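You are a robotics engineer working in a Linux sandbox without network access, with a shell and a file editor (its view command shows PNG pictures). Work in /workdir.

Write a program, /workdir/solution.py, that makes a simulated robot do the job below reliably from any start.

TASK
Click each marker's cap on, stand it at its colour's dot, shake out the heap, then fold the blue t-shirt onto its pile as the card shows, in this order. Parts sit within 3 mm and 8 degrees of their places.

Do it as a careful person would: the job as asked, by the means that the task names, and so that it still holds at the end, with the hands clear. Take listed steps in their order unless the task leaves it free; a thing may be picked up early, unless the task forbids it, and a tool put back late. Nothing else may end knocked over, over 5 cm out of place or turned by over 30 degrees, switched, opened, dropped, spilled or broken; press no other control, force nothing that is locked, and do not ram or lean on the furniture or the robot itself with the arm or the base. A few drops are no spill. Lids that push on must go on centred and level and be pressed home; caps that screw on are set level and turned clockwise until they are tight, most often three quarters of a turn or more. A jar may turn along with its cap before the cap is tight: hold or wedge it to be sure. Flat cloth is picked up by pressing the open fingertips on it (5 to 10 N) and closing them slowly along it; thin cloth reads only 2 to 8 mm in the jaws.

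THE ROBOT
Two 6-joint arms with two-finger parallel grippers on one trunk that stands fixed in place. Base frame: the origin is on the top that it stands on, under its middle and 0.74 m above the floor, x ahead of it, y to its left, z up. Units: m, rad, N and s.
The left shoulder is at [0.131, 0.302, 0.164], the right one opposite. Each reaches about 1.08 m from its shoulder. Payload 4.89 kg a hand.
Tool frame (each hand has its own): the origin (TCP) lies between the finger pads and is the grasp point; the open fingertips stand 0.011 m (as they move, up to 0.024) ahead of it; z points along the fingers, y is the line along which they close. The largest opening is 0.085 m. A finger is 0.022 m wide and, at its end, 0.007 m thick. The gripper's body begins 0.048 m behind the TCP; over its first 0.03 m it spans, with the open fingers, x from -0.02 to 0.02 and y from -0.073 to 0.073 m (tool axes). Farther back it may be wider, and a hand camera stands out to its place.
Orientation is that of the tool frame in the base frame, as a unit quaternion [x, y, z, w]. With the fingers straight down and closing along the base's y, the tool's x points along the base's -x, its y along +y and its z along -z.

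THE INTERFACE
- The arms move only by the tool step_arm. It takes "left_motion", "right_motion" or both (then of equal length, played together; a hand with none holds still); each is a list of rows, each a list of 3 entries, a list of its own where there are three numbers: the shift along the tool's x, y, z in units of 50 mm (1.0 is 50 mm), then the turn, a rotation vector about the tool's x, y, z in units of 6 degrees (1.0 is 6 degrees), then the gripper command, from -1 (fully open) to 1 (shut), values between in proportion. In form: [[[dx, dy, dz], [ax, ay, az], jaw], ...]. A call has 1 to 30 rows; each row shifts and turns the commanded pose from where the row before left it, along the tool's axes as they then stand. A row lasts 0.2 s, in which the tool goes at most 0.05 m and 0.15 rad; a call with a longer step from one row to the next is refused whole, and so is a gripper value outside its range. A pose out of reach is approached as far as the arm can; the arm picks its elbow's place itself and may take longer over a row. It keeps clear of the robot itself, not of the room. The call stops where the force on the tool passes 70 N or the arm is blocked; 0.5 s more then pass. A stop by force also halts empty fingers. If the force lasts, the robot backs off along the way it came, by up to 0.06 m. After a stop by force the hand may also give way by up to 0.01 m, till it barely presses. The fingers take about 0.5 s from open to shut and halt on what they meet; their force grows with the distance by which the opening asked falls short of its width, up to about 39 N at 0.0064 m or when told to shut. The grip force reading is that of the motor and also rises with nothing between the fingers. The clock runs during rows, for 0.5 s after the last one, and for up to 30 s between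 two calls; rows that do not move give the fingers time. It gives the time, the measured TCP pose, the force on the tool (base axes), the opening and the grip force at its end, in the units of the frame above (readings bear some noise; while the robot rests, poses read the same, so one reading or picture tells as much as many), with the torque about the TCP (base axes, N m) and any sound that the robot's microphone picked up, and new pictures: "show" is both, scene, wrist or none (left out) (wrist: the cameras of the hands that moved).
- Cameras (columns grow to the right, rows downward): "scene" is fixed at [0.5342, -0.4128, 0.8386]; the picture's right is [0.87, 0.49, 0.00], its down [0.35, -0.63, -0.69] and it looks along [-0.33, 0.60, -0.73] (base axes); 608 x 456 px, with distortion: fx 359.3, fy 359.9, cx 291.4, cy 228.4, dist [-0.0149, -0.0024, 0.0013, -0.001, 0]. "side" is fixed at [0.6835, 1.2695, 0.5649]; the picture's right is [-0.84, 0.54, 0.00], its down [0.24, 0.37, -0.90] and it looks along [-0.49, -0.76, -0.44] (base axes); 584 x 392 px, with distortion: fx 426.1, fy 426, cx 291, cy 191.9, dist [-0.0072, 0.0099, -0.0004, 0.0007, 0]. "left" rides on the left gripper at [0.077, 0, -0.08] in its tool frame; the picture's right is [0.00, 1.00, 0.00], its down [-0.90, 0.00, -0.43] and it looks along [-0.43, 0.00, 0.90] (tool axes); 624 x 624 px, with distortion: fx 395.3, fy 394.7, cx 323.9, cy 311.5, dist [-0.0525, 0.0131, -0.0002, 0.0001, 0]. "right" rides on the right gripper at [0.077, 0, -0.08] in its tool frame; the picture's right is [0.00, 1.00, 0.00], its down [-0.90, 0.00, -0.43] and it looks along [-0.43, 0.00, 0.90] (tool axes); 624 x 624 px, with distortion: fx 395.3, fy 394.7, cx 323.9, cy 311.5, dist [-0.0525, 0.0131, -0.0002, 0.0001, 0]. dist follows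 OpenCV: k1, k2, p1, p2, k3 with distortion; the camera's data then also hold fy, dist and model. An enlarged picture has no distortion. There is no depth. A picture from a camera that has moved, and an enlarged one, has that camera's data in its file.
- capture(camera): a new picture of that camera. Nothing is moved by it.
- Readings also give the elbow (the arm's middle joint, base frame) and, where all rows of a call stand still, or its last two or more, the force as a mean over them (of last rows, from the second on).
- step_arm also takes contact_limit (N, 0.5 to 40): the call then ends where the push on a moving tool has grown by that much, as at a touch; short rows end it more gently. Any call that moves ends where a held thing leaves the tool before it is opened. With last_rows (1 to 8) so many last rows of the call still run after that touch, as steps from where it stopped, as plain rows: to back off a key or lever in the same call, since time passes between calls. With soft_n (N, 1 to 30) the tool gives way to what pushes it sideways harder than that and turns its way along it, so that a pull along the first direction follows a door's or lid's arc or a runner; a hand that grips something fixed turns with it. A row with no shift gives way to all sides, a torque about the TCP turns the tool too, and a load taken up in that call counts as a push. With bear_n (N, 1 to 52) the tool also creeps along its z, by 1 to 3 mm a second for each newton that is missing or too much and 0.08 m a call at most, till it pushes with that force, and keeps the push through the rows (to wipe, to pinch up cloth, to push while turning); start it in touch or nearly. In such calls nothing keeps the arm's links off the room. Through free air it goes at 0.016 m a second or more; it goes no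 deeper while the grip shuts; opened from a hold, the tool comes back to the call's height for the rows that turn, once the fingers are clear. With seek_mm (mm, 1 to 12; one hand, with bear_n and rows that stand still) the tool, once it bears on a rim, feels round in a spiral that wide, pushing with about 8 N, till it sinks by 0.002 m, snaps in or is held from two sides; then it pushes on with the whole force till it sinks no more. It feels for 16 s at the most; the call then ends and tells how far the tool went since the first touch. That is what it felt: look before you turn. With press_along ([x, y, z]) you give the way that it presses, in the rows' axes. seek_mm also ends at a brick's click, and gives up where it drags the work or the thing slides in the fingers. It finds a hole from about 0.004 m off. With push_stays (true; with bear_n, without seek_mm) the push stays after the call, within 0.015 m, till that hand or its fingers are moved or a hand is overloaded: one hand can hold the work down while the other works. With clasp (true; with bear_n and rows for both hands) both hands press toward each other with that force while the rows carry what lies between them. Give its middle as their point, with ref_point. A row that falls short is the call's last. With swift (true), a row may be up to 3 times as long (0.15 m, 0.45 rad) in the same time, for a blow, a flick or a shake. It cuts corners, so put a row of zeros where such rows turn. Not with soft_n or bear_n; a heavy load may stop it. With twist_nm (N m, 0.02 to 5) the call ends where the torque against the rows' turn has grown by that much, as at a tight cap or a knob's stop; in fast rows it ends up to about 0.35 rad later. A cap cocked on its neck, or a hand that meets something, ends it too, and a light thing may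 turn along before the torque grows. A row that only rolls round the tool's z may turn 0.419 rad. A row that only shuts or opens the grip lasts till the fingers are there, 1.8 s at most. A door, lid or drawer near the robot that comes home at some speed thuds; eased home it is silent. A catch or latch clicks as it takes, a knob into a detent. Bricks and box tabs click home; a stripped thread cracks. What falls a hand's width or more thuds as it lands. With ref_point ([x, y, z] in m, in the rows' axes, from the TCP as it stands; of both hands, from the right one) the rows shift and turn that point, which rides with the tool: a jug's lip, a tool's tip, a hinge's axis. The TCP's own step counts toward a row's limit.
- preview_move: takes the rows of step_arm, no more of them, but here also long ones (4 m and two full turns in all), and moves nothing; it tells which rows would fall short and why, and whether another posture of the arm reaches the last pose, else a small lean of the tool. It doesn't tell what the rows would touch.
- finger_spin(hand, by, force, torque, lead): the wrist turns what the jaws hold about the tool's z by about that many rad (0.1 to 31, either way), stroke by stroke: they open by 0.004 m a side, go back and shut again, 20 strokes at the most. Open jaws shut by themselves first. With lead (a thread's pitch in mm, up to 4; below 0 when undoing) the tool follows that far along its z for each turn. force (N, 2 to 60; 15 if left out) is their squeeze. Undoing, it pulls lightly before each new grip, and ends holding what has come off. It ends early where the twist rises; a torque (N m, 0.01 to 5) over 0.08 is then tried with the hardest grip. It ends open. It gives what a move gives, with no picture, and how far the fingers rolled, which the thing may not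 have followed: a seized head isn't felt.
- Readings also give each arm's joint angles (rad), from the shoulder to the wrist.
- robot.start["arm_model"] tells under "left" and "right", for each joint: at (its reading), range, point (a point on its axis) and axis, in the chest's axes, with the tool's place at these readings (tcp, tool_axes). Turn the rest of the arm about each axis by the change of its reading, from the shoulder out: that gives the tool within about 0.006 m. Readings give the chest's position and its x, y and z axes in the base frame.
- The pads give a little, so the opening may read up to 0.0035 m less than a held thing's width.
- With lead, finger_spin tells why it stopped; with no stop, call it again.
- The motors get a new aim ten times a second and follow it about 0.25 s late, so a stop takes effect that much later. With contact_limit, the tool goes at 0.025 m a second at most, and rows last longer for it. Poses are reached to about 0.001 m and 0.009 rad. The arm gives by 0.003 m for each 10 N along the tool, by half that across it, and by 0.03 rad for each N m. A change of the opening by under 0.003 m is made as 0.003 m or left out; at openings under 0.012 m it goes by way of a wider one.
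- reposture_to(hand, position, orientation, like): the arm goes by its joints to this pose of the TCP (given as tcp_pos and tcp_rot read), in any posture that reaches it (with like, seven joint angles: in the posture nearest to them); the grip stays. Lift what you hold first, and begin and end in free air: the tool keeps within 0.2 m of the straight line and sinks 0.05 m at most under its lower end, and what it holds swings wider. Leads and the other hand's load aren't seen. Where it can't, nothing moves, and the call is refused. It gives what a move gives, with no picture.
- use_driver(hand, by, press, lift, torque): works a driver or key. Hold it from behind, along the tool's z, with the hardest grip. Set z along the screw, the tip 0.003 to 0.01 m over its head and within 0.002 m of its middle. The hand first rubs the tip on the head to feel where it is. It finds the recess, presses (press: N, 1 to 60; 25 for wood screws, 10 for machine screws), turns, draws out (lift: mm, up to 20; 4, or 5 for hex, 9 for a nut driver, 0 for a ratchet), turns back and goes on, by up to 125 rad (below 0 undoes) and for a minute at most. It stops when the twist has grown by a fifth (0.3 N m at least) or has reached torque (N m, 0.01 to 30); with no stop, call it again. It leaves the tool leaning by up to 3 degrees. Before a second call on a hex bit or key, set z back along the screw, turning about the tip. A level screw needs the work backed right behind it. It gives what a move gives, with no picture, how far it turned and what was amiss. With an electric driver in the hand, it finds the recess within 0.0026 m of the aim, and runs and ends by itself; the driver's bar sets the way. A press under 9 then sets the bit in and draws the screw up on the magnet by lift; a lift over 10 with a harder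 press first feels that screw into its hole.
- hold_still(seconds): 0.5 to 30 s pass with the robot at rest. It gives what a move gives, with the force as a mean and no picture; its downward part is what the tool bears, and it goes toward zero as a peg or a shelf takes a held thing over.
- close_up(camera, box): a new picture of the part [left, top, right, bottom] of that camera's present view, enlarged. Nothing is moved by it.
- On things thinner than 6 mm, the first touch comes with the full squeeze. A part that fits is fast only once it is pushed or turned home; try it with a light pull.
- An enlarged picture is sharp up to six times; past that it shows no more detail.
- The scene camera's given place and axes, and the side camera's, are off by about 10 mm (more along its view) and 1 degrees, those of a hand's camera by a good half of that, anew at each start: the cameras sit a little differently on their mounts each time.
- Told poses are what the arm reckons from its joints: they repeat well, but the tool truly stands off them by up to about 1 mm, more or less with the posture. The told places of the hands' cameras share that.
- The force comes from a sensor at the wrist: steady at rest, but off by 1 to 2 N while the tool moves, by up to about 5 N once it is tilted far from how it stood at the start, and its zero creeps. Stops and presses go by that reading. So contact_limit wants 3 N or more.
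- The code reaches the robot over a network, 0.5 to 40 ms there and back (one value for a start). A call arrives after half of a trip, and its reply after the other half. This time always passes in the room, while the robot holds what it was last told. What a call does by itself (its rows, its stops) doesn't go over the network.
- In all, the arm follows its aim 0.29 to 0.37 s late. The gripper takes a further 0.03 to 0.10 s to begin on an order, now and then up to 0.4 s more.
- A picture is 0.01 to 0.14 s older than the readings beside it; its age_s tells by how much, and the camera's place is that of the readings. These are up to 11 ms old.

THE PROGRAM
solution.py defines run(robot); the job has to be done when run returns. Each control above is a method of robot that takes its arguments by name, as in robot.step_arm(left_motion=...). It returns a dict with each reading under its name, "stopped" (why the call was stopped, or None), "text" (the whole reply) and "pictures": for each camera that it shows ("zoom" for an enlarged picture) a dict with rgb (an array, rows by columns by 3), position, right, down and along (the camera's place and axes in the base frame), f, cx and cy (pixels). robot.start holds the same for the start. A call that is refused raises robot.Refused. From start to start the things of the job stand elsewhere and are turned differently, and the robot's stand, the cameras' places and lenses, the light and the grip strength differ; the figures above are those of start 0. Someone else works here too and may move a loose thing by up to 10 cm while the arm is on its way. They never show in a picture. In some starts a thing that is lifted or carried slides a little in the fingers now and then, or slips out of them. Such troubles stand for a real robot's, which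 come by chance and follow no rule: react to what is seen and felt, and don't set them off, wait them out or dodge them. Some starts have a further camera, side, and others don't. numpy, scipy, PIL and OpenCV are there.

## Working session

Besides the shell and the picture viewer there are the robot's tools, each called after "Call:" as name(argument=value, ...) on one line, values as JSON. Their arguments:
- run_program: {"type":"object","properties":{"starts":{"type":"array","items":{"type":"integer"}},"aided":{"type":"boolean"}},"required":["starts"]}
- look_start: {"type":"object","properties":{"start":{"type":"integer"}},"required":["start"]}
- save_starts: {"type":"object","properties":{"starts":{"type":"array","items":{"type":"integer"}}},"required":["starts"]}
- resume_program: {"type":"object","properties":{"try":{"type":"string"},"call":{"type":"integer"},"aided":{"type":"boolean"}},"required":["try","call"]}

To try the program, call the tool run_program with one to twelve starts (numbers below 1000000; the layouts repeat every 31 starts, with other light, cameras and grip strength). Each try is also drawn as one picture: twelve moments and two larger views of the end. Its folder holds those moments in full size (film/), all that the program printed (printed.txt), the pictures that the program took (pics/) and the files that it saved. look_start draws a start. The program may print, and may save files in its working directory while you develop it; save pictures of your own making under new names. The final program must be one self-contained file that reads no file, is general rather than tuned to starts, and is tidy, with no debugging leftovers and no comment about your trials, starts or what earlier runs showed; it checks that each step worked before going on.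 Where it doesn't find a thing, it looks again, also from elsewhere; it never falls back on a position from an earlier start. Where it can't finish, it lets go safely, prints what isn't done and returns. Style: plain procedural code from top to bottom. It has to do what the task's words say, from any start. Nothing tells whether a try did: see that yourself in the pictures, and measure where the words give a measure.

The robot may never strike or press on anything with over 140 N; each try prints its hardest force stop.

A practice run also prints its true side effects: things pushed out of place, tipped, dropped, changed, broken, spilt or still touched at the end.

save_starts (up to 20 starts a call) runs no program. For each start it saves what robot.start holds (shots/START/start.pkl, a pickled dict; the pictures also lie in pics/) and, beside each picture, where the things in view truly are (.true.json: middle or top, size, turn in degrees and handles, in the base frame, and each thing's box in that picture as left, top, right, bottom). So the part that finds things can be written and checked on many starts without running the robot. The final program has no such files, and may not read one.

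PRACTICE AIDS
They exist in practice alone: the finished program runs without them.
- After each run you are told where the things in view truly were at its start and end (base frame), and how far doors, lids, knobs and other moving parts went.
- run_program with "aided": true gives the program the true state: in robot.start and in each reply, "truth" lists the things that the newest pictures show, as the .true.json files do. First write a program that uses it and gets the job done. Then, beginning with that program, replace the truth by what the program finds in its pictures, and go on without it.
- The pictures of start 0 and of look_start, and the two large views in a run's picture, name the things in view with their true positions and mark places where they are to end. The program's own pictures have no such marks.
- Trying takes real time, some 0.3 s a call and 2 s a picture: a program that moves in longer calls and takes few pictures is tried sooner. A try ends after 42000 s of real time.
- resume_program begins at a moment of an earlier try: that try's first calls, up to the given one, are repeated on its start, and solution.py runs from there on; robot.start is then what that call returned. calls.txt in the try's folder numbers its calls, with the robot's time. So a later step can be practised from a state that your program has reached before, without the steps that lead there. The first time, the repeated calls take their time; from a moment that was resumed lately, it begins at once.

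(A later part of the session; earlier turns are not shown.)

```bash
cd /workdir && cat src/base.py src/kin.py
```

```text
import itertools
import math
import numpy as np
import cv2
from scipy import ndimage
from scipy.optimize import least_squares
from scipy.spatial.transform import Rotation as Rot

HANDS = ("left", "right")
X, Y, Z = np.eye(3)
DEG = math.pi / 180
OTHER = {"left": "right", "right": "left"}
OPEN = 0.085
ARM_BASE = np.array([0.06, -0.42, 0.164])
CAMERA = np.array([0.077, 0.0, -0.08])
COLOURS = ("red", "yellow", "green", "purple")
BLOCK_TOP = 0.049
S = {}


class Stuck(Exception):
    pass


def attempt(step, *facts):
    """Does a step that may fail, and tells whether it went through."""
    try:
        step(*facts)
    except Stuck as trouble:
        print(f"Setback: {trouble}.")
        failed(trouble)  #D
        return False
    return True


def unit(v):
    v = np.asarray(v, float)
    return v / max(np.linalg.norm(v), 1e-12)


def vec(x, y, z):
    return np.array([x, y, z], float)


def at(p, z):
    return vec(p[0], p[1], z)


def flat(angle):
    return vec(math.cos(angle), math.sin(angle), 0)


def spin(axis, angle):
    return cv2.Rodrigues(unit(axis) * angle)[0]


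def frame(z, y):
    z = unit(z)
    y = np.asarray(y, float)
    y = unit(y - z * (y @ z))
    return np.column_stack([np.cross(y, z), y, z])


def tool(heading=0.0, tilt=0.0):
    """Fingers leaning from straight down toward the heading (degrees); the camera rides on the heading's side."""
    return spin(Z, heading * DEG) @ spin(Y, -tilt * DEG) @ frame(-Z, -Y)


def begin(robot):
    S.update(robot=robot, last=robot.start, heard="", rods={}, held={}, failures=0, dice=np.random.default_rng(0), shift=np.zeros(3), jaw={h: -1.0 for h in HANDS}, mount={h: np.zeros(6) for h in HANDS},
             table=np.array([[-0.28, -0.53], [0.52, 0.95]]))
    S["block moved"], S["pile moved"] = np.zeros((2, 3))


def call(name, **kw):
    try:
        reply = getattr(S["robot"], name)(**kw)
    except S["robot"].Refused as refusal:
        raise Stuck(f"a call was refused: {refusal}")
    if "left_tcp_pos" in reply:
        S["last"], S["heard"] = reply, reply.get("heard") or S["heard"]
    return reply


def pose(hand):
    r = S["last"]
    return np.array(r[hand + "_tcp_pos"], float), Rot.from_quat(r[hand + "_tcp_rot"]).as_matrix()


def opening(hand):
    return S["last"][hand + "_gripper_width"]


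def force(hand):
    return np.array(S["last"][hand + "_contact_force"], float)


def jaw_of(width):
    return float(np.clip(1 - 2 * width / OPEN, -1, 1))


def tip_ahead(width):
    return float(np.interp(width, [0, 0.02, 0.04, 0.06, OPEN], [0.0235, 0.024, 0.022, 0.018, 0.010]))


def line(a, b, n):
    (p, R), (q, Q) = a[:2], b[:2]
    w = Rot.from_matrix(R.T @ Q).as_rotvec()
    return [(p + (q - p) * k / n, R @ Rot.from_rotvec(w * k / n).as_matrix(), *b[2:]) for k in range(1, n + 1)]


def rows_between(a, b, step, turn):
    return int(max(1, math.ceil(np.linalg.norm(b[0] - a[0]) / step), math.ceil(Rot.from_matrix(a[1].T @ b[1]).magnitude() / turn)))


def play(paths, **kw):
    count = max(len(p) for p in paths.values())
    rows = {}
    for hand, path in paths.items():
        path = list(path) + [path[-1]] * (count - len(path))
        p, R = pose(hand)
        rows[hand] = []
        for q, Q, *width in path:
            if width:
                S["jaw"][hand] = jaw_of(width[0])
            rows[hand].append([(R.T @ (q - p) / 0.05).tolist(), (Rot.from_matrix(R.T @ Q).as_rotvec() / (6 * DEG)).tolist(), S["jaw"][hand]])
            p, R = q, Q
    for i in range(0, count, 30):
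        reply = call("step_arm", **{h + "_motion": r[i:i + 30] for h, r in rows.items()}, **kw)
        if reply["stopped"] and "contact_limit" in kw:
            return reply
        if reply["stopped"]:
            raise Stuck("a move was stopped: " + reply["stopped"])
    if "out of reach" in reply["text"] and any(np.linalg.norm(pose(h)[0] - path[-1][0]) > 0.012 for h, path in paths.items()):
        raise Stuck("an arm fell short of its goal")
    return reply


def through(stops, step=0.048, turn=0.145):
    """Rows for both hands through a list of stops; each stop maps hands to (place, axes[, opening])."""
    hands = [h for h in HANDS if any(h in s for s in stops)]
    now = {h: pose(h) for h in hands}
    paths = {h: [] for h in hands}
    for stop in stops:
        goal = {h: (np.array(stop[h][0], float), *stop[h][1:]) if h in stop else now[h][:2] for h in hands}
        n = max(rows_between(now[h], goal[h], stop.get("step", step), turn) for h in hands)
        for h in hands:
            paths[h] += line(now[h], goal[h], max(n, stop.get("rows", 1)))
        now = goal
    return paths


def go(*stops, step=0.048, turn=0.145, **kw):
    goal = {h: kw.pop(h) for h in HANDS if h in kw}
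    return play(through(list(stops) or [goal], step, turn), **kw)


FIXED = np.array([[[0.085, -0.217, 0], [0.485, 0.213, 0.009]], [[0.083, -0.217, 0], [0.487, -0.206, 0.021]], [[0.083, 0.202, 0], [0.487, 0.213, 0.021]],
                  [[0.093, 0.023, 0], [0.161, 0.193, BLOCK_TOP]], [[0.22, -0.032, 0], [0.475, 0.19, 0.052]]])
# For each part of an arm, from the shoulder to the fingers: its count of spheres, their radius, and the radius that the robot itself keeps clear.
LINKS = np.array([(3, 0.074, 0.093), (8, 0.06, 0.072), (2, 0.064, 0.089), (10, 0.048, 0.05), (4, 0.046, 0.053), (2, 0.046, 0.053), (6, 0.044, 0.043),
                  (2, 0.028, 0.022), (2, 0.018, 0.018), (1, 0.012, 0.03)])
ARM_RADII, GUARD_RADII = np.repeat(LINKS[:, 1:], LINKS[:, 0].astype(int), axis=0).T
OWN_GUARDS = GUARD_RADII[:, None] + GUARD_RADII
GUARDS = OWN_GUARDS + 0.005
GUARDS[:29, [34, -1]] += 0.028
GUARDS = np.maximum(GUARDS, GUARDS.T)
OWN_GUARDS[26] += 0.009


def dot(a, b):
    return (a * b).sum(-1, keepdims=True)


def arm(hand, p, R):
    """The arm's posture for tool poses: its last joint's angle, its margin to the joint limits, and the middles of spheres that cover it."""
    mirror = vec(1, 1 if hand == "right" else -1, 1)
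    x, y, z, p = R[..., 0] * mirror, R[..., 1] * mirror, R[..., 2] * mirror, p * mirror
    wrist = p - 0.242 * z
    to_x, to_y = dot(wrist - ARM_BASE, X), dot(wrist - ARM_BASE, Y)
    swing = np.arctan2(to_y, to_x) - np.arcsin(np.minimum(1.0, 0.134 / np.hypot(to_x, to_y)))
    out, side = np.cos(swing) * X + np.sin(swing) * Y, np.cos(swing) * Y - np.sin(swing) * X
    link = np.cross(z, side)
    link = link / np.sqrt(dot(link, link) + 1e-12)
    knuckle = wrist - 0.1 * link
    far, high = dot(knuckle - ARM_BASE, out), dot(knuckle - ARM_BASE, Z)
    bend = np.arccos(np.clip((far ** 2 + high ** 2 - 0.425 ** 2 - 0.392 ** 2) / (2 * 0.425 * 0.392), -1, 1))
    lift = np.arctan2(far, high) - np.arctan2(0.392 * np.sin(bend), 0.425 + 0.392 * np.cos(bend))
    pitch = lift + bend + np.arctan2(dot(link, Z), dot(link, out))
    roll = np.arctan2(dot(x, np.cross(link, z)), -dot(x, link))
    margins = [bend - 0.3, 2.8 - bend, lift + 1.6, pitch + 1.1, 4.7 - pitch, np.arccos(np.minimum(np.abs(dot(z, side)), 1)) - 0.3, 3.0 - np.abs(roll),
               swing + 2.85, np.hypot(to_x, to_y) - 0.15]
    upper = np.sin(lift) * out + np.cos(lift) * Z
    elbow = ARM_BASE + 0.425 * upper
    links = [(ARM_BASE + 0.065 * side, ARM_BASE + 0.143 * side), (ARM_BASE - 0.035 * upper + 0.149 * side, elbow + 0.01 * upper + 0.1 * side),
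             (elbow - 0.01 * upper + 0.08 * side, elbow - 0.028 * upper + 0.16 * side), (elbow + 0.005 * side, knuckle - 0.13 * side), (knuckle - 0.135 * side, knuckle - 0.01 * side),
             (knuckle + 0.025 * link, knuckle + 0.068 * link), (wrist - 0.025 * z, wrist + 0.16 * z), (p + 0.04 * x - 0.10 * z, p + 0.08 * x - 0.095 * z),
             (p - 0.055 * y - 0.052 * z, p + 0.055 * y - 0.052 * z), (p, p)]
    middles = np.concatenate([np.linspace(a, b, int(n), axis=-2) for (a, b), n in zip(links, LINKS[:, 0])], axis=-2) * mirror
    return roll[..., 0] * mirror[1], np.min(margins, axis=0)[..., 0], middles


def hand_balls(p, R, width):
    """Spheres that cover the fingers, the gripper's body and its camera."""
    tip, half = tip_ahead(width), width / 2
    finger = [(x * (0.011 - r), half + r, tip - back, r) for back, r in [(0.0036, 0.0036), (0.011, 0.004), (0.02, 0.006), (0.032, 0.008)] for x in (-1, 0, 1)]
    finger += [(0, half + 0.016, tip - 0.05, 0.014), (0, 0.04 + 0.3 * half, -0.055, 0.02), (0, 0.02, -0.07, 0.022)]
    balls = np.array(finger + [(x, -y, z, r) for x, y, z, r in finger] + [(0, 0, -0.11, 0.044), (0, 0, -0.16, 0.044), (0.08, 0, -0.09, 0.028), (0.05, 0, -0.10, 0.025)])
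    return p[..., None, :] + balls[:, :3] @ np.swapaxes(R, -1, -2), balls[:, 3]


def boxes():
    placed = FIXED + S["shift"]
    placed[3] += S["block moved"]
    placed[4] += S["pile moved"]
    return placed


def clutter(centres, radii, but=(), tall=False):
    """How far these spheres keep from the table and from what is on it, or only from the tall things."""
    x, y, z = np.moveaxis(centres, -1, 0)
    outside = np.maximum(boxes()[:, 0] - centres[..., None, :], centres[..., None, :] - boxes()[:, 1])
    far = [(np.linalg.norm(np.maximum(outside, 0), axis=-1) + np.minimum(outside.max(-1), 0)).min(-1)]
    if not tall:
        far += [z + 0.04 * (y > S["table"][1, 1] + radii), np.hypot(x, y) - np.where(z < 0.14, 0.056, 0.03), np.hypot(x - ARM_BASE[0], np.abs(y) + ARM_BASE[1]) - 0.08]
    for key, rod in S["rods"].items():
        if key not in but and (rod["kind"] == "standing" or not tall):
            reach = rod["length"] / 2 - 0.005
            along = np.clip(dot(centres - rod["centre"], rod["axis"]), -reach, reach + 0.03 * (rod["kind"] == "marker"))
            far.append(np.linalg.norm(centres - rod["centre"] - along * rod["axis"], axis=-1) - 0.01)
    return (np.min(far, axis=0) - radii).min(-1)


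def apart(c, d, guards=GUARDS):
    """The gap between two sets of spheres; by default, those of the two arms."""
    squares = dot(c, c) + np.swapaxes(dot(d, d), -1, -2) - 2 * c @ np.swapaxes(d, -1, -2)
    return (np.sqrt(np.maximum(squares, 0)) - guards).min((-1, -2))


def gaps(margin, c):
    """How far an arm keeps from its limits, the walls, the table, the things on it, itself and the robot's fixed parts."""
    (x, y, z), r, (low, high) = np.moveaxis(c[..., :-1, :], -1, 0), ARM_RADII[:-1], S["table"]
    bases = np.hypot(np.hypot(x - ARM_BASE[0], np.abs(y) + ARM_BASE[1]), np.maximum(z - 0.18, 0)) - r - 0.072 - 0.039 * (np.arange(len(r)) == 34)
    around = np.min([x - low[0], y - low[1], z + 0.04 * (y > high[1] + r), np.hypot(x, y) - np.where(z - r / 2 < 0.12, 0.055, 0.028)], axis=0) - r
    itself = apart(c[..., 26:, :], c[..., :11, :], OWN_GUARDS[26:, :11])
    return np.min([margin / 2, around.min(-1), bases[..., 20:].min(-1), clutter(c[..., :-1, :], r, tall=True), itself], axis=0)


def room(hand, p, R, other=None):
    _, margin, c = arm(hand, p, R)
    return np.minimum(gaps(margin, c), apart(c, arm(OTHER[hand], *(other or pose(OTHER[hand]))[:2])[2]))


def stacked(poses):
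    return np.array([q[0] for q in poses]), np.array([q[1] for q in poses])


def sweep(hand, a, b, n):
    """n poses from a to b on a straight line; the tool rolls the way round that its last joint allows."""
    (p, R), (q, Q) = a[:2], b[:2]
    first, last = arm(hand, p, R)[0], arm(hand, q, Q)[0]
    lean = np.cross(R[:, 2], Q[:, 2])
    angle = math.atan2(np.linalg.norm(lean), R[:, 2] @ Q[:, 2])
    parts = np.arange(1, n + 1) / n
    poses = [(p + (q - p) * t, spin(lean, angle * t) @ R) for t in parts]
    rolls = first + (last - first) * parts - arm(hand, *stacked(poses))[0]
    return [(place, axes @ spin(Z, roll), *b[2:]) for (place, axes), roll in zip(poses, rolls)]


def route(hand, now, stops):
    """Rows from a pose through the stops, short enough for the tool's speed."""
    path = []
    for stop in stops:
        n = rows_between(now, stop, 0.048, 0.14)
        while True:
            leg = sweep(hand, now, stop, n)
            if all(rows_between(a, b, 0.049, 0.148) == 1 for a, b in zip([now] + leg, leg)) or n > 90:
                break
            n += max(1, n // 4)
        path, now = path + leg, stop
    return path


def leeway(hand, poses, other):
    """For each pose, the room that the arm has and how far the hand, with a rod that it holds, keeps from the things on the table."""
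    p, R = stacked(poses)
    free = np.minimum(room(hand, p, R, other), clutter(*hand_balls(p, R, max(opening(hand), *poses[-1][2:], 0))))
    if hand in S["held"]:
        free = np.minimum(free, clutter(p[:, None] + np.linspace(*ends(S["held"][hand]), 8) @ np.swapaxes(R, 1, 2), 0.012))
    return free


def free_way(hand, start, goal, other, high):
    """Rows through free air between two poses: straight if there is room, else by ever wider detours. None if there is no way."""
    enough = min(0.015, max(leeway(hand, [start, goal], other).min(), 0) - 0.003)
    best, dice, (halfway, axes) = (enough - 0.008, None), np.random.default_rng(0), sweep(hand, start, goal[:2], 2)[0]
    for wide in [0, *np.linspace(0.04, 0.45, 150)]:
        level, back = high + dice.uniform(0, wide / 2), dice.choice([0, min(wide, 0.1)])
        first, last = ([(at(p - back * R[:, 2], level), R, *width)] * bool(p[2] < level - 0.002) for p, R, *width in (start[:2], goal))
        place = halfway + wide * unit(dice.normal(size=3))
        middle = [(at(place, max(place[2], level)), spin(dice.normal(size=3), dice.uniform(0, 1.5 * wide)) @ axes)] * bool(wide)
        if wide and leeway(hand, middle, other)[0] < enough:
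            continue
        path = route(hand, start, first + middle + last + [goal])
        best = max(best, (leeway(hand, path, other).min(), path), key=lambda b: b[0])
        if best[0] >= enough:
            break
    return best[1]


def travel(hand, p, R, *width, high=0.0):
    path = free_way(hand, pose(hand), (np.array(p, float), R, *width), pose(OTHER[hand]), high)
    if path is None:
        raise Stuck(f"the {hand} arm finds no free way")
    return play({hand: path})


def rest():
    return vec(0.42, -0.06, 0.28) + S["shift"], tool(130, 10)


def approach(goals):
    """The hands through free air to their poses: together if there is room, else one after the other."""
    paths = {h: route(h, pose(h), [g]) for h, g in goals.items()}
    if len(paths) == 2:
        count = max(len(p) for p in paths.values())
        paths = {h: p + p[-1:] * (count - len(p)) for h, p in paths.items()}
        if min(leeway(h, paths[h], stacked(paths[OTHER[h]])).min() for h in HANDS) > 0.01:
            return play(paths)
    moves = sorted(goals.items(), key=lambda move: -min(room(move[0], *move[1][:2]), 0.03))
    for order in [moves, moves[::-1], [("right", rest())] + sorted(moves, key=lambda move: move[0])][:len(moves) * 2 - 1]:
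        now, paths = {h: pose(h) for h in HANDS}, []
        for hand, goal in order:
            paths.append(room(hand, *goal[:2], now[OTHER[hand]]) > 0 and free_way(hand, now[hand], goal, now[OTHER[hand]], 0.08))
            now[hand] = goal
            if not paths[-1]:
                break
        else:
            return [play({hand: path}) for (hand, _), path in zip(order, paths)]
    raise Stuck("the arms find no free way")
```

```bash
cd /workdir && cat src/cloth.py src/see.py src/main.py
```

```text
FILM = set()  #D
LAYER = 0.0008
LEANS = np.array([(heading, tilt) for heading in range(0, 360, 20) for tilt in (-30, -15, 0, 15, 30, 45, 58)], float)


def fingers_at(point, R, width=0.0):
    """The tool's place at which the lowest edge of the fingertips is at the point."""
    return np.array(point, float) - R[..., 2] * tip_ahead(width) + R[..., 0] * 0.011 * np.clip(R[..., 2:, 0] / 0.25, -1, 1)


def tip_of(hand):
    p, R = pose(hand)
    return p - fingers_at(np.zeros(3), R, opening(hand))


def lean_of(hand):
    R = pose(hand)[1]
    return np.array([math.atan2(-R[0, 1], R[1, 1]) / DEG + 180, math.asin(R[2, 0]) / DEG])


def options(hand, point, leans, sway):
    """The poses with these leans that bring the fingertips to the point and leave the arm room."""
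    R = sway @ Rot.from_euler("ZY", leans * [1, -1], degrees=True).as_matrix() @ tool()
    p = fingers_at(point, R)
    roll, margin, spheres = arm(hand, p, R)
    table = {"p": p, "R": R, "roll": roll, "spheres": spheres, "free": gaps(margin, spheres), "lean": leans}
    return {key: column[table["free"] > 0.003] for key, column in table.items()}


def cramp(gap):
    return (np.maximum(0.03 - gap, 0) / 0.012) ** 4


def plan(given, closing=None, slant=0.0, spacing=0.09):
    """Legs of tool poses that take each hand's fingertips along its track, with room for both arms. A track's points are (x, y, z)
    or (x, y, z, degrees by which the hand has turned). The hands go on from where they are; or, given the ways in which their fingers
    should close at the second point, they begin at the first."""
    tracks = {h: np.array([np.r_[point, 0][:4] for point in [tip_of(h)] * (closing is None) + list(t)]) for h, t in given.items()}
    lengths = np.max([np.linalg.norm(np.diff(t, axis=0) * [1, 1, 1, 0.002], axis=1) for t in tracks.values()], axis=0)
    marks = np.r_[0, np.cumsum(np.maximum(np.ceil(lengths / spacing), 1))].astype(int)
    points = {h: np.transpose([np.interp(np.arange(marks[-1] + 1), marks, column) for column in t.T]) for h, t in tracks.items()}
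    stages, total = [], 0
    for k in range(marks[-1] + 1):
        stage, cost = {}, {}
        for hand in HANDS:
            if hand not in tracks or (k == 0 and closing is None):
                p, R = pose(hand)
                roll, _, spheres = arm(hand, p[None], R[None])
                stage[hand] = {"p": p[None], "R": R[None], "roll": roll, "spheres": spheres, "free": np.ones(1), "lean": lean_of(hand)[None], "turned": 0}
            else:
                first = lean_of(hand)[0] if closing is None else math.atan2(closing[hand][1], closing[hand][0]) / DEG + 90
                sway = spin(np.cross(Z, closing[hand]), slant) if closing and k <= marks[1] else np.eye(3)
                stage[hand] = options(hand, points[hand][k, :3], LEANS + [first + points[hand][k, 3], 0], sway) | {"turned": points[hand][k, 3]}
            if not len(stage[hand]["p"]):
                raise Stuck("an arm can't reach the shirt")
            cost[hand] = cramp(stage[hand]["free"]) + 0.3 * (stage[hand]["lean"][:, 1] / 30) ** 2
            if hand in tracks and k > 0:
                cost[hand] = cost[hand] + 8 * np.sin((stage[hand]["lean"][:, 0] - first - points[hand][k, 3]) * DEG) ** 2
            if k == marks[1] and hand in (closing or ()):
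                cost[hand] = cost[hand] + 2 * (stage[hand]["lean"][:, 1] / 30) ** 2 + 20 * np.cross(stage[hand]["R"][:, :, 1], closing[hand])[:, 2] ** 2
        gap = np.array([apart(spheres, stage["right"]["spheres"]) for spheres in stage["left"]["spheres"]])
        here = cost["left"][:, None] + cost["right"] + cramp(gap) + 1e6 * (gap < 0.003) * (k > 0 or closing is not None)
        for hand in HANDS * (k > 0):
            now, before = stage[hand], stages[-1][hand]
            change = np.abs((now["lean"] - before["lean"][:, None] - [now["turned"] - before["turned"], 0] + 180) % 360 - 180) / [20, 15]
            jump = (change.max(-1) > 1.6) | (np.abs(now["roll"] - before["roll"][:, None]) > 2)
            ways = total[:, None, :] + (2 * (change ** 2).sum(-1) + 1e6 * jump)[:, :, None]
            now["from"], total = ways.argmin(0).T, ways.min(0).T
        total = total + here
        stages.append(stage)
    i, j = np.unravel_index(total.argmin(), total.shape)
    poses = []
    for stage in stages[::-1]:
        poses.insert(0, {h: (stage[h]["p"][n], stage[h]["R"][n]) for h, n in zip(HANDS, (i, j))})
        if "from" in stage["left"]:
            j = stage["right"]["from"][i, j]
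            i = stage["left"]["from"][j, i]
    between = [arm(h, *stacked([q for a, b in zip(poses, poses[1:]) for q in line(a[h], b[h], 3)]))[2] for h in HANDS]
    if spacing > 0.04 and (total.min() >= 1e6 or apart(*between).min() < 0.003):
        return plan(given, closing, slant, 0.03)
    if total.min() >= 1e6:
        raise Stuck("the arms have no room for a move with the shirt")
    S["plan cost"] = total.min()  #D
    return [[{h: stop[h] for h in tracks} for stop in poses[a:b]] for a, b in zip(np.r_[0, marks[:-1] + 1], marks + 1)][closing is None:]


def follow(legs, step=0.048, **kw):
    """Plays planned legs with the shirt in hand."""
    reply = go(*sum(legs, []), step=step, **kw)
    if any(opening(h) < LAYER for h in legs[0][0]):
        raise Stuck("the shirt slipped out of the fingers")
    return reply


def stroked(track, stroke):
    """The track with two more points: to stroke the edge flat once it is let go, and to rise from it."""
    end = np.r_[track[-1], 0][:4]
    return list(track) + [end + np.r_[stroke, 0], end + np.r_[stroke + 0.07 * Z, 0]]


def lay(legs, step, width=0.028):
    """Carries the shirt along all but the last two legs, opens the fingers and goes on along those."""
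    *carry, stroke, rise = legs
    follow(carry, step)
    film("over", FILM)  #D
    FILM and truth("over")  #D
    opened = {h: (0.7 * p + 0.3 * stroke[-1][h][0], R, width) for h, (p, R) in carry[-1][-1].items()}
    go(opened | {"rows": 3}, stroke[-1] | {"step": 0.012}, *rise)


def press(poses, width, push):
    """Lowers the open fingertips to these poses and presses them on the cloth."""
    go(*({h: (p + 0.011 / R[2, 2] * R[:, 2] + above * Z, R, width) for h, (p, R) in poses.items()} | {"step": step} for above, step in [(0.016, 0.035), (0, 0.009)]))
    unloaded, short = {h: force(h) for h in poses}, list(poses)
    for _ in range(3):
        go({h: pose(h) for h in short} | {"rows": 3}, bear_n=push)
        print("press", *[f"{h[0]} {(unloaded[h] - force(h)) @ pose(h)[1][:, 2]:.1f} {tip_of(h)[2]:.4f}" for h in short])  #D
        short = [h for h in short if (unloaded[h] - force(h)) @ pose(h)[1][:, 2] < 0.55 * push]
        if not short:
            break


def slide(moves):
    """Presses on the cloth and draws it along the table; each hand has its spot, its shift and the way along which its fingers stand."""
    tracks = {h: [spot + 0.07 * Z, spot, spot + shift, spot + shift + 0.05 * Z] for h, (spot, shift, _) in moves.items()}
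    hover, down, _, rise = plan(tracks, {h: way for h, (_, _, way) in moves.items()})
    approach({h: (p, R, 0.02) for h, (p, R) in hover[0].items()})
    press(down[-1], 0.02, 7)
    go({h: (pose(h)[0] + shift, pose(h)[1]) for h, (_, shift, _) in moves.items()}, step=0.008, bear_n=7)
    say("slide " + " ".join(f"{h[0]}{lean_of(h).round()} {moves[h][1][:2]}" for h in moves))  #D
    go({h: (pose(h)[0] + 0.015 * Z, pose(h)[1]) for h in moves}, *rise)


def gather(poses, width):
    """Presses the fingertips on the cloth and closes them along it."""
    press(poses, width, 10)
    go(*({h: (*pose(h), gap) for h in poses} for gap in np.r_[np.linspace(width, 0.015, 4)[1:], 0, 0]), bear_n=10)


def sweep_up(poses, width, closing):
    """Pins a thick edge with the inner fingers while the outer ones skim along and sweep it up; for that the hands lean more as they close."""
    def closed_to(gap, above=0.0):
        lean, stop = min(0.0098 / (gap + 0.007), 0.27), {}
        for hand, (p, R) in poses.items():
            out = closing[hand]
            tips = p - fingers_at(np.zeros(3), R) - (width - gap) / 2 * out + (above + (gap / 2 + 0.007) * lean) * Z
            R = spin(np.cross(Z, out), lean + R[2, 1] * np.sign(R[:, 1] @ out)) @ R
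            stop[hand] = fingers_at(tips, R, gap), R, gap * (gap > 0.01)
        return stop

    go(closed_to(width, 0.025), closed_to(width) | {"step": 0.009})
    say("on")  #D
    film("on", FILM & set(closing))  #D
    go(*map(closed_to, np.r_[np.linspace(width, 0.015, 8)[1:], 0.007, 0.007]), bear_n=10)
    film("took", FILM & set(closing))  #D


def pinch(tracks, closing, width=0.028, layers=2):
    """Pinches so many layers at the cloth's edge, at the first point of each hand's track, and farther in if it gets too few.
    The fingers close along the given ways out of the cloth. Gives the legs that are planned from there on."""
    hover, down, *legs = plan({h: [t[0] + 0.07 * Z] + t for h, t in tracks.items()}, closing, (layers > 2) * layers / 60)
    approach({h: (p, R, width) for h, (p, R) in hover[0].items()})
    for farther in (0, 0.004, 0.009):
        poses = {h: (down[-1][h][0] - farther * out, down[-1][h][1]) for h, out in closing.items()}
        if farther:
            release(0.02, closing)
        if layers > 4:
            sweep_up(poses, width, closing)
        else:
            gather(poses, width + farther)
        say("pinch " + " ".join(f"{h[0]}{lean_of(h).round()}" for h in tracks) + f" cost {S['plan cost']:.0f}")  #D
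        closing = {h: out for h, out in closing.items() if opening(h) < (0.65 * layers + 0.4) * LAYER}
        if not closing:
            return legs
    raise Stuck("the fingers didn't get hold of the shirt")


def release(width, hands):
    go({h: (*pose(h), width) for h in hands} | {"rows": 3}, {h: (pose(h)[0] + 0.05 * (tip_of(h)[2] < 0.12) * Z, pose(h)[1]) for h in hands} | {"step": 0.026})


def shake(hands, size, n):
    now = {h: pose(h) for h in hands}
    follow([[{h: (p - Z * down, R) for h, (p, R) in now.items()} for down in [size, 0] * n + [0, 0]]], step=0.14, swift=True)


CELL = 0.002
CORNER, CELLS = np.array([-0.3, -0.35]), (500, 800)
HALF_SHIRT = np.array([(0, 0), (0, 0.17), (0.28, 0.175), (0.268, 0.21), (0.359, 0.274), (0.438, 0.152), (0.473, 0.074), (0.486, 0.06), (0.476, 0)])


def hidden_in(v, pile):
    """Where in the picture the robot, or the pile, hides what lies on the table."""
    hidden = np.zeros(v["rgb"].shape[:2], np.uint8)
    for hand, side in zip(HANDS, (-1, 1)):
        foot = np.array([at(ARM_BASE * side, z) * [side, 1, 1] for z in (0.03, 0.1, 0.17)])
        for centres, radii in [(arm(hand, *pose(hand))[2], ARM_RADII), hand_balls(*pose(hand), opening(hand)), (foot, np.full(3, 0.072))]:
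            for pixel, depth, radius in zip(project(v, centres), (centres - v["place"]) @ v["axes"][:, 2], radii):
                if depth > 1.5 * radius and np.abs(pixel).max() < 2000:
                    cv2.circle(hidden, pixel.astype(int).tolist(), int(6 + 1.12 * v["lens"][0, 0] * radius / depth), 1, -1)
    corners = np.array(list(itertools.product(*(boxes()[4] + [[-0.012], [0.012]]).T)))
    if pile and ((corners - v["place"]) @ v["axes"][:, 2]).min() > 0.02:
        cv2.fillConvexPoly(hidden, cv2.convexHull(project(v, corners).astype(np.int32)), 1)
    return hidden


def glance(hand, pile=True):
    v = snap(hand)
    return dict(v, hidden=hidden_in(v, pile))


def is_blue(rgb):
    a, b = chroma(cv2.GaussianBlur(rgb, (0, 0), 0.8))
    return (b > 0.10) & (b - a > 0.28) & (a < 0.02) & (rgb.max(-1) > 20)


def cloth_map(views, z, limits=(-np.inf, np.inf)):
    """The shirt as seen from above at the level z, within limits in y: which cells are seen, and how far each lies outside its outline."""
    grid = np.dstack([*(CORNER[:, None, None] + CELL * np.indices(CELLS)), np.full(CELLS, z)])
    rgb, seen = np.zeros((*CELLS, 3), np.uint8), np.zeros(CELLS, bool)
    for v in views:
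        new = warp(v, grid, 255 - 255 * v["hidden"]) == 255
        rgb[new & ~seen], seen = warp(v, grid)[new & ~seen], seen | new
    distance, nearest = ndimage.distance_transform_edt(~seen, return_indices=True)
    blue = is_blue(rgb[tuple(nearest)]) & (distance < 0.03 / CELL) & (limits[0] < grid[..., 1]) & (grid[..., 1] < limits[1])
    labels, count = ndimage.label(ndimage.binary_opening(ndimage.binary_fill_holes(ndimage.binary_closing(blue, iterations=2))))
    areas = ndimage.sum(seen, labels, range(1, count + 1)) * CELL ** 2
    if not count or areas.max() < 0.004:
        return None
    body = labels == 1 + areas.argmax()
    outside = np.where(body, 0.5 - ndimage.distance_transform_edt(body), ndimage.distance_transform_edt(~body) - 0.5) * CELL
    return {"rgb": rgb, "seen": seen, "body": body & seen, "outside": outside, "points": CORNER + CELL * np.argwhere(body & seen)}


def read(m, layer, points):
    return ndimage.map_coordinates(m[layer].astype(np.float32, copy=False), ((np.asarray(points)[..., :2] - CORNER) / CELL).T, order=1, mode="nearest")


def on_shirt(lie, u, w, z=0.0):
    """The point that lies u up from the middle of the hem and w to its right, for a shirt that lies at (x, y, angle)."""
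    return at(lie, z) + np.multiply.outer(u, flat(lie[2])) + np.multiply.outer(w, flat(lie[2] - math.pi / 2))


def in_shirt(lie, points):
    offset = np.asarray(points)[..., :2] - lie[:2]
    return offset @ flat(lie[2])[:2], offset @ flat(lie[2] - math.pi / 2)[:2]


def outline(sides):
    """Points (u, w) along these sides of the flat shirt, a centimetre apart, and the way out from each."""
    legs = [(np.linspace(a, b, math.ceil(np.linalg.norm(b - a) / 0.01), endpoint=False), unit((b - a)[::-1] * [-1, 1])) for a, b in zip(HALF_SHIRT, HALF_SHIRT[1:])]
    edge, out = np.vstack([points for points, _ in legs]), np.vstack([np.tile(way, (len(points), 1)) for points, way in legs])
    return np.vstack([edge * [1, s] for s in sides]), np.vstack([out * [1, s] for s in sides])


def refine(m, lie, edge):
    """The lie near this one at which the edge best follows the shirt's outline, and the misses at those of its points that are seen."""
    seen = read(m, "seen", on_shirt(lie, *edge.T)) > 0.5
    fit = least_squares(lambda x: read(m, "outside", on_shirt(x, *edge[seen].T)), lie, x_scale=[1, 1, 4], diff_step=1e-3, loss="cauchy", f_scale=0.005, max_nfev=30)
    return fit.x, np.where(seen, read(m, "outside", on_shirt(fit.x, *edge.T)), np.nan)


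def match(m, edge, out, angles):
    """The lie, anywhere and at about one of these angles, at which the edge best follows the shirt's outline, and its misses."""
    low, high = ((m["points"].min(0) - 0.05 - CORNER) / CELL).astype(int).clip(0), ((m["points"].max(0) + 0.05 - CORNER) / CELL).astype(int)
    signs = np.where(m["body"], 1.0, -1.0 * m["seen"])[low[0]:high[0]:2, low[1]:high[1]:2].astype(np.float32)
    middle, best = edge.mean(0), (-np.inf,)
    for angle in np.array(angles) * DEG:
        kernel = np.zeros((181, 181), np.float32)
        for offset in (-0.03, -0.016, -0.006, 0.006, 0.016):
            cells = np.round(on_shirt((0, 0, angle), *(edge - middle + offset * out).T)[:, :2] / (2 * CELL)).astype(int) + 90
            np.add.at(kernel, tuple(cells.T), 1 if offset < 0 else -1.5)
        scores = cv2.filter2D(np.pad(signs, 1, constant_values=-1), -1, kernel, borderType=cv2.BORDER_REPLICATE)[1:-1, 1:-1]
        place = CORNER + CELL * (low + 2 * np.array(np.unravel_index(scores.argmax(), scores.shape)))
        best = max(best, (scores.max(), np.r_[on_shirt((*place, angle), *-middle)[:2], angle]), key=lambda b: b[0])
    return refine(m, best[1], edge)


def agreement(misses, within):
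    """The share of an edge that lies so near the outline, where unseen points count half."""
    unseen = np.isnan(misses)
    return ((np.abs(misses[~unseen]) < within).sum() + 0.5 * unseen.sum()) / len(misses)


def side_piece(side):
    """The outline from the hem to the shoulder, in which the armpit counts threefold."""
    edge, out = outline([side])
    counts = (np.abs(edge[:, 1]) > 0.1) * (edge[:, 0] > 0.02) * (1 + 2 * (np.linalg.norm(np.abs(edge) - HALF_SHIRT[2], axis=1) < 0.045))
    return np.repeat(edge, counts, axis=0), np.repeat(out, counts, axis=0)


def top_piece(side):
    """The outline from this side's cuff over the collar to the other shoulder."""
    edge, out = outline([1, -1])
    top = (edge[:, 0] > 0.305) & (edge[:, 1] * side > -0.15)
    return edge[top], out[top]


def find_side(m, side, angles):
    """How clearly this side of the shirt shows in the outline (above 0 if it does), and the lie that it tells."""
    fits = [(*match(m, *piece(side), angles), needed) for piece, needed in [(side_piece, 0.73 - 0.05 * side), (top_piece, 0.845)]]
    return max((((agreement(misses, 0.013) - needed) / (1 - needed), lie) for lie, misses, needed in fits), key=lambda fit: fit[0])


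def find_print(m):
    """The middle of the yellow and red print on the shirt's front; None if it doesn't show."""
    a, b = chroma(m["rgb"])
    cells = np.argwhere(m["body"] & (m["outside"] < -0.008) & (b - a < np.median((b - a)[m["body"]]) - 0.7))
    return CORNER + CELL * cells.mean(0) if len(cells) * CELL ** 2 > 0.0004 else None


def relief(views, grid):
    """The cloth's height over a millimetre grid: the level at which the views agree best on its grain."""
    grains, levels, scores = [], np.arange(0.03, 0.125, 0.001), []
    for v in views:
        light = np.log(v["rgb"].sum(-1, dtype=np.float32) + 20)
        grain = cv2.GaussianBlur(light, (0, 0), 0.8) - cv2.GaussianBlur(light, (0, 0), 3)
        grains.append(grain / np.sqrt(cv2.GaussianBlur(grain ** 2, (0, 0), 4) + 1e-6) * (1 - v["hidden"]))
    for z in levels:
        laid = np.array([warp(v, grid + z * Z, grain) for v, grain in zip(views, grains)])
        scores.append(cv2.GaussianBlur(laid.sum(0) ** 2 - (laid ** 2).sum(0), (0, 0), 5))
    heights = ndimage.median_filter(levels[ndimage.gaussian_filter1d(scores, 1, axis=0).argmax(0)], 11)
    patches = ndimage.label(ndimage.morphological_gradient(heights, 3) < 0.0045)[0]
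    stray = (patches == 0) | (np.bincount(patches.ravel())[patches] < 900)
    return heights[tuple(ndimage.distance_transform_edt(stray, return_indices=True)[1])]


def find_collar(m, lie):
    """The lie near this one at which the shirt's neck follows the outline, and how well it does."""
    edge, out = outline([1, -1])
    neck = np.abs(edge[:, 1]) < 0.085
    edge, neck = edge[neck & (edge[:, 0] > 0.4)], on_shirt(lie, 0.476, 0)
    best = (np.inf,)
    for angle in lie[2] + np.arange(-14, 15, 2) * DEG:
        origins = on_shirt((*neck[:2], angle), *np.meshgrid(np.arange(-0.06, 0.061, 0.003) - 0.476, np.arange(-0.04, 0.041, 0.003))).reshape(-1, 1, 3)
        misses = read(m, "outside", (origins + on_shirt((0, 0, angle), *edge.T)).reshape(-1, 3)).reshape(len(origins), -1)
        scores = np.minimum(np.abs(misses), 0.01).mean(1) + 0.002 * (angle - lie[2]) ** 2
        best = min(best, (scores.min(), np.r_[origins[scores.argmin(), 0, :2], angle]), key=lambda b: b[0])
    return best[1], best[0]


def put_block_back():
    """Slides the marker block to where it stood at first, and looks whether the markers still stand in it."""
    approach({"left": ASIDE, "right": (*rest(), OPEN)})
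    find_block()
    slide_block(np.zeros(3))
    for colour in COLOURS:
        if (colour, "standing") in S["rods"] and not stands(colour):
            del S["rods"][colour, "standing"]


def let_go():
    attempt(put_shirt_down)
    attempt(release, 0.04, HANDS)
    attempt(approach, {"left": ASIDE, "right": (*PARK["right"], OPEN)})


def run(robot):
    begin(robot)
    prepare()  #D
    folded = False
    if attempt(set_up_cameras) or attempt(set_up_cameras):
        attempt(place_markers)
        folded = not loose_markers() and attempt(fold_shirt)
        attempt(put_block_back)
        if folded and loose_markers():
            attempt(place_markers)
            attempt(put_block_back)
    for colour in loose_markers():
        print(f"Not done: the {colour} marker doesn't stand capped at its dot.")
    if not folded:
        print("Not done: the blue t-shirt isn't folded onto its pile.")
    let_go()
    print("RESULT", loose_markers(), folded, S["last"]["time"])  #D
```

```bash
cd /workdir && cat src/dbg.py && cat ed.py && cat lg2.py && cat t71.py
```

```text
import time as _time, os as _os, re as _re, builtins as _b
_T0 = _time.time()
_m = _re.search(r"start(\d+)", _os.getcwd())
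START = int(_m.group(1)) if _m else int(_os.environ.get("START", 0))
np.set_printoptions(precision=3, suppress=True, linewidth=200)
_LOG = open("log.txt", "w") if _m else None


def print(*a, **k):
    _b.print(*a, file=_LOG, flush=True)


def say(tag=""):
    r = S["last"]
    print(f"[{tag}] t={r['time']} wall={_time.time() - _T0:.0f}", *[f"| {h[0]} {np.round(r[h + '_tcp_pos'], 3).tolist()} F{r[h + '_contact_force']} w{r[h + '_gripper_width']:.4f}" for h in HANDS])


def shot(*cams):
    out = None
    for c in cams:
        r = S["robot"].capture(camera=c)
        for t in r.get("truth") or []:
            if t["name"] == "blue t-shirt":
                out = t
    if out:
        print("   truth", out["own_corners"], out["neck"], out["lies_open"], out["top_z"])
    return out


_call = call


def call(name, **kw):
    r = _call(name, **kw)
    extra = [l for l in r["text"].splitlines() if not _re.match(r"(time|left_|right_|chest|stopped in row|left joints|right joints|head pan|stops so far)", l)]
    if extra and _LOG:
        print("   ##", name, " | ".join(extra)[:300], [np.round(np.r_[r[h + "_tcp_pos"], r[h + "_tcp_rot"]], 3).tolist() for h in HANDS] if "meet" in r["text"] else "")
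    return r


import pickle as _pickle
_count = [0]
_snap = snap
TRUTH = [None]


def snap(hand, tag=""):
    r = S["robot"].capture(camera=hand)
    v = view(r["pictures"][hand], hand)
    t = [t for t in r.get("truth") or [] if t["name"] == "blue t-shirt"]
    TRUTH[0] = t[0] if t else None
    v["truth"] = r.get("truth")
    if tag:
        _count[0] += 1
        if t:
            print("   truth", tag, t[0].get("own_corners"), t[0].get("neck"), t[0].get("lies_open"), t[0].get("top_z"))
        if _LOG:
            _pickle.dump(dict(v=v, truth=TRUTH[0], shift=S["shift"], poses={h: pose(h) for h in HANDS}, all=r.get("truth")), open(f"v{_count[0]:02d}_{tag}.pkl", "wb"))
    return v


def fake_markers():
    for colour in COLOURS:
        S["rods"][colour, "standing"] = dict(kind="standing", colour=colour, length=0.142, centre=at(S["dots"][colour] - 0.0283 * X, 0.088), axis=Z)


def quick_setup():
    if _LOG:
        set_up_cameras()
    else:
        T = {t["name"]: t for t in S["robot"].start["truth"]}
        S["shift"] = at(np.array(T["class board"]["centre"][:2]) - [0.285, -0.002], 0)
        S["table"] = np.array([[-0.33, -0.63], [0.52, 0.80]]) + S["shift"][:2]
        S["dots"] = {c: vec(0.1475, 0.048 + 0.04 * k, 0.049) + S["shift"] for k, c in enumerate(COLOURS)}
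        park("left"); park("right")
    fake_markers()


def keep(tag, views):
    _count[0] += 1
    t = TRUTH[0]
    say(tag)
    if t:
        print("   truth", tag, {k: v for k, v in t.items() if k not in ("name", "box", "centre")})
    if _LOG:
        _pickle.dump(dict(views=views, v=views and views[0], truth=t, shift=S["shift"], mount=S["mount"], poses={h: pose(h) for h in HANDS}), open(f"v{_count[0]:02d}_{tag}.pkl", "wb"))


def resume_setup(path):
    d = _pickle.load(open("/workdir/runs/" + path, "rb"))
    S["shift"] = d["shift"]
    S["table"] = np.array([[-0.33, -0.63], [0.52, 0.80]]) + S["shift"][:2]
    for v in d["views"]:
        place, axes = v["told"]
        S["mount"][v["hand"]] = np.r_[axes.T @ (v["place"] - place), cv2.Rodrigues(axes.T @ v["axes"])[0].ravel()]
    S["mount"].update(d.get("mount", {}))
    S["dots"] = {c: vec(0.1475, 0.048 + 0.04 * k, 0.049) + S["shift"] for k, c in enumerate(COLOURS)}
    fake_markers()
    pretend_slid()
    for h in HANDS:
        S["jaw"][h] = 1.0 if opening(h) < 0.012 else jaw_of(opening(h))


def pretend_slid():
    S["block moved"] = -Y * max(0, S["shift"][1] - 0.01 - S["shift"][0] / 3)
    for rod in S["rods"].values():
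        rod["centre"] = rod["centre"] + S["block moved"]


_FILM = []


def film(tag, cams=HANDS, box=(130, 190, 520, 580)):
    if not _LOG or not cams:
        return
    for c in sorted(cams, key=str):
        if c in HANDS:
            im = S["robot"].capture(camera=c)["pictures"][c]["rgb"][box[1]:box[3], box[0]:box[2]]
        else:
            im = S["robot"].close_up(camera=c[0], box=list(c[1]))["pictures"]["zoom"]["rgb"]
        im = cv2.resize(np.ascontiguousarray(im[:, :, ::-1]), (260, 260), interpolation=cv2.INTER_AREA)
        cv2.putText(im, f"{tag} {c[0]}"[:30], (3, 14), 0, 0.45, (0, 255, 255), 1)
        _FILM.append(im)
    n = 6
    rows = _FILM + [np.zeros_like(_FILM[0])] * (-len(_FILM) % n)
    cv2.imwrite("sheet.png", np.vstack([np.hstack(rows[i:i + n]) for i in range(0, len(rows), n)]))


RUN = int(_re.search(r"runs/(\d+)", _os.getcwd()).group(1)) if _m else int(_os.environ.get("RUN", 0))


def old_map(path, z=0.003):
    resume_setup(path)
    return cloth_map(_pickle.load(open("/workdir/runs/" + path, "rb"))["views"], z)


def guarded(f):
    try:
        f()
    except Exception as e:
        import traceback
        print("CRASH", traceback.format_exc()[-700:])
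        say("end")


def truth(tag, hand="left"):
    snap(hand)
    t = TRUTH[0]
    print("   truth", tag, *(f"{h[0]} {tip_of(h)} {lean_of(h).round()}" for h in HANDS), *([t["own_corners"][:2], t["neck"], t["top_z"], t["corners"]] if t else []))


def oblique():
    approach({"right": lookout("right", vec(0.35, 0.081, 0.06) + S["shift"], 0.36, (100, 120, 80), ASIDE, (65, 55))})
    v = snap("right")
    if _LOG:
        cv2.imwrite("oblique.png", v["rgb"][:, :, ::-1])


def more_views(tag):
    views = []
    for heading, tilt in [(180, 25), (150, 12), (105, 25)]:
        approach({"right": lookout("right", vec(0.35, 0.081, 0.06) + S["shift"], 0.33, (heading, heading + 15), ASIDE, (tilt, tilt + 10))})
        views.append(glance("right", False))
    keep(tag, views)


def failed(e):
    import traceback
    print("STUCK", e, [f.name for f in traceback.extract_tb(e.__traceback__)][1:], S["last"]["time"])


def true_rods(tag):
    r = S["robot"].capture(camera="scene")
    print("   true", tag, *[f"{t['name']} {t['centre']} {t.get('tilt')}" for t in r.get("truth") or [] if "marker" in t["name"]], sep=" | ")


V = {}


def prepare():
    S["dice"] = np.random.default_rng(START)
    V.update(time=200, more=170, lay=[[(-0.14, 0.24), (-0.14, 0.185), (-0.078, 0.157), (0.001, 0.096), (0.061, 0.021)],
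                                      [(-0.16, 0.24), (-0.16, 0.165), (-0.09, 0.135), (0.001, 0.085), (0.066, 0.021)]][START % 2])
def sub(f,a,b,n=1):
    f=f if '/' in f else '/workdir/src/'+f
    s=open(f).read(); assert s.count(a)>=1,(f,a); open(f,'w').write(s.replace(a,b) if n==0 else s.replace(a,b,n))
import glob,re,sys
for r in sys.argv[1:]:
  for d in sorted(glob.glob(f'runs/{r}*')):
    out=[]
    for l in open(d+'/log.txt').read().splitlines():
        if l.startswith('   truth'): continue
        if m:=re.match(r'open \[.*?([\d.]+)\s*\] .*\] ([\d.]+) print ([\d.]+) \| 1 (-?\d+) ([\d.]+) \| -1 (-?\d+) ([\d.]+)',l): out.append(f"\n  <{m[2]}{'u' if float(m[3])>4 else 'd'} {m[4]}:{m[5]} {m[6]}:{m[7]}>")
        elif m:=re.match(r'\[pinch (.*) cost (\d+)\] t=([\d.]+).*w([\d.]+) \|.*w([\d.]+)',l): out.append('P'+','.join(f"{h}{int(float(t))}={float(m[4 if h=='l' else 5])*1e4:.0f}" for h,t in re.findall(r'([lr])\[\s*\S+\s+(\S+?)\]',m[1]))+f"@{float(m[3]):.0f}")
        elif m:=re.match(r'\[slide (.*)\] t=',l): out.append('S'+','.join(f"{(float(a)**2+float(b)**2)**.5*1e3:.0f}" for a,b in re.findall(r'\] \[\s*(\S+)\s+(\S+?)\s*\]',m[1])))
        elif m:=re.match(r'length ([\d.]+) span ([\d.]+)',l): out.append(f"L{float(m[1]):.2f}/{float(m[2]):.2f}")
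        elif m:=re.match(r'check (-?1) .*\] (.*)',l): out.append(f"chk[{m[2]}]")
        elif m:=re.match(r'neck off (\[.*?\])',l): out.append("neck"+m[1])
        elif m:=re.match(r'heights (\S+) (\S+) .*?\((\d+)\).*?\((\d+)\)\) low (\S+) collar (\S+)',l): out.append("H"+"/".join(f"{float(m[k])*1e3:.0f}" for k in (1,2,5,6))+f"({m[3]},{m[4]})")
        elif re.match('STUCK|CRASH|failed|on pile|Trace',l): out.append('!'+re.sub(r"'|fold_shirt', |; the commanded pose is now the measured one|a move was stopped: ","",l)[:150]+'!')
    print('==',d[5:],' '.join(out))
import sys, os, glob, pickle, numpy as np
from fake import Fake
from scipy.spatial.transform import Rotation as Rot
np.set_printoptions(precision=3,suppress=True,linewidth=200)
def load(fn):
    n=int(fn.split('start')[1].split('/')[0]); G={}
    exec(open('solution.py').read(),G)
    f=Fake(n%31,G); f.thick=0.007; G['begin'](f); S=G['S']; G['prepare']()
    d=pickle.load(open(fn,'rb'))
    for h,(p,R) in d['poses'].items(): f.r[h+'_tcp_pos']=p.tolist(); f.r[h+'_tcp_rot']=Rot.from_matrix(R).as_quat().tolist()
    S['last']=f.r
    G['film']=G['keep']=G['truth']=lambda *a: None
    G['say']=lambda t='': print('  ',t)
    G['print']=lambda *a: None
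    return G,G['old_map'](fn[5:])
if __name__=='__main__':
    G,m=load(sys.argv[1]); hand=sys.argv[2]
    play=G['play']
    def p2(paths,**k):
        print('call',{h:len(p) for h,p in paths.items()})
        for i,(p,R,*_) in enumerate(paths.get(hand,[])):
            c=G['arm'](hand,p,R)[2]; x,y,z=c.T; r=G['ARM_RADII']
            b=np.hypot(np.hypot(x-0.06,np.abs(y)-0.42),np.maximum(z-0.18,0))-r-0.072
            t=np.hypot(x,y)-r
            if b[20:].min()<0.06 or t.min()<0.07: print('   ',i+1,p,R[:,2],R[:,0],'base',20+b[20:].argmin(),b[20:].min().round(3),b[34:].round(3),'trunk',t.argmin(),t.min().round(3),z[t.argmin()].round(2))
        return play(paths,**k)
    G['play']=p2
    class Done(Exception): pass
    def stop(*a): raise Done
    G[sys.argv[3]]=stop
    st,*facts=next(G['next_steps'](m,[]))
    try: st(*facts)
    except Done: pass
```

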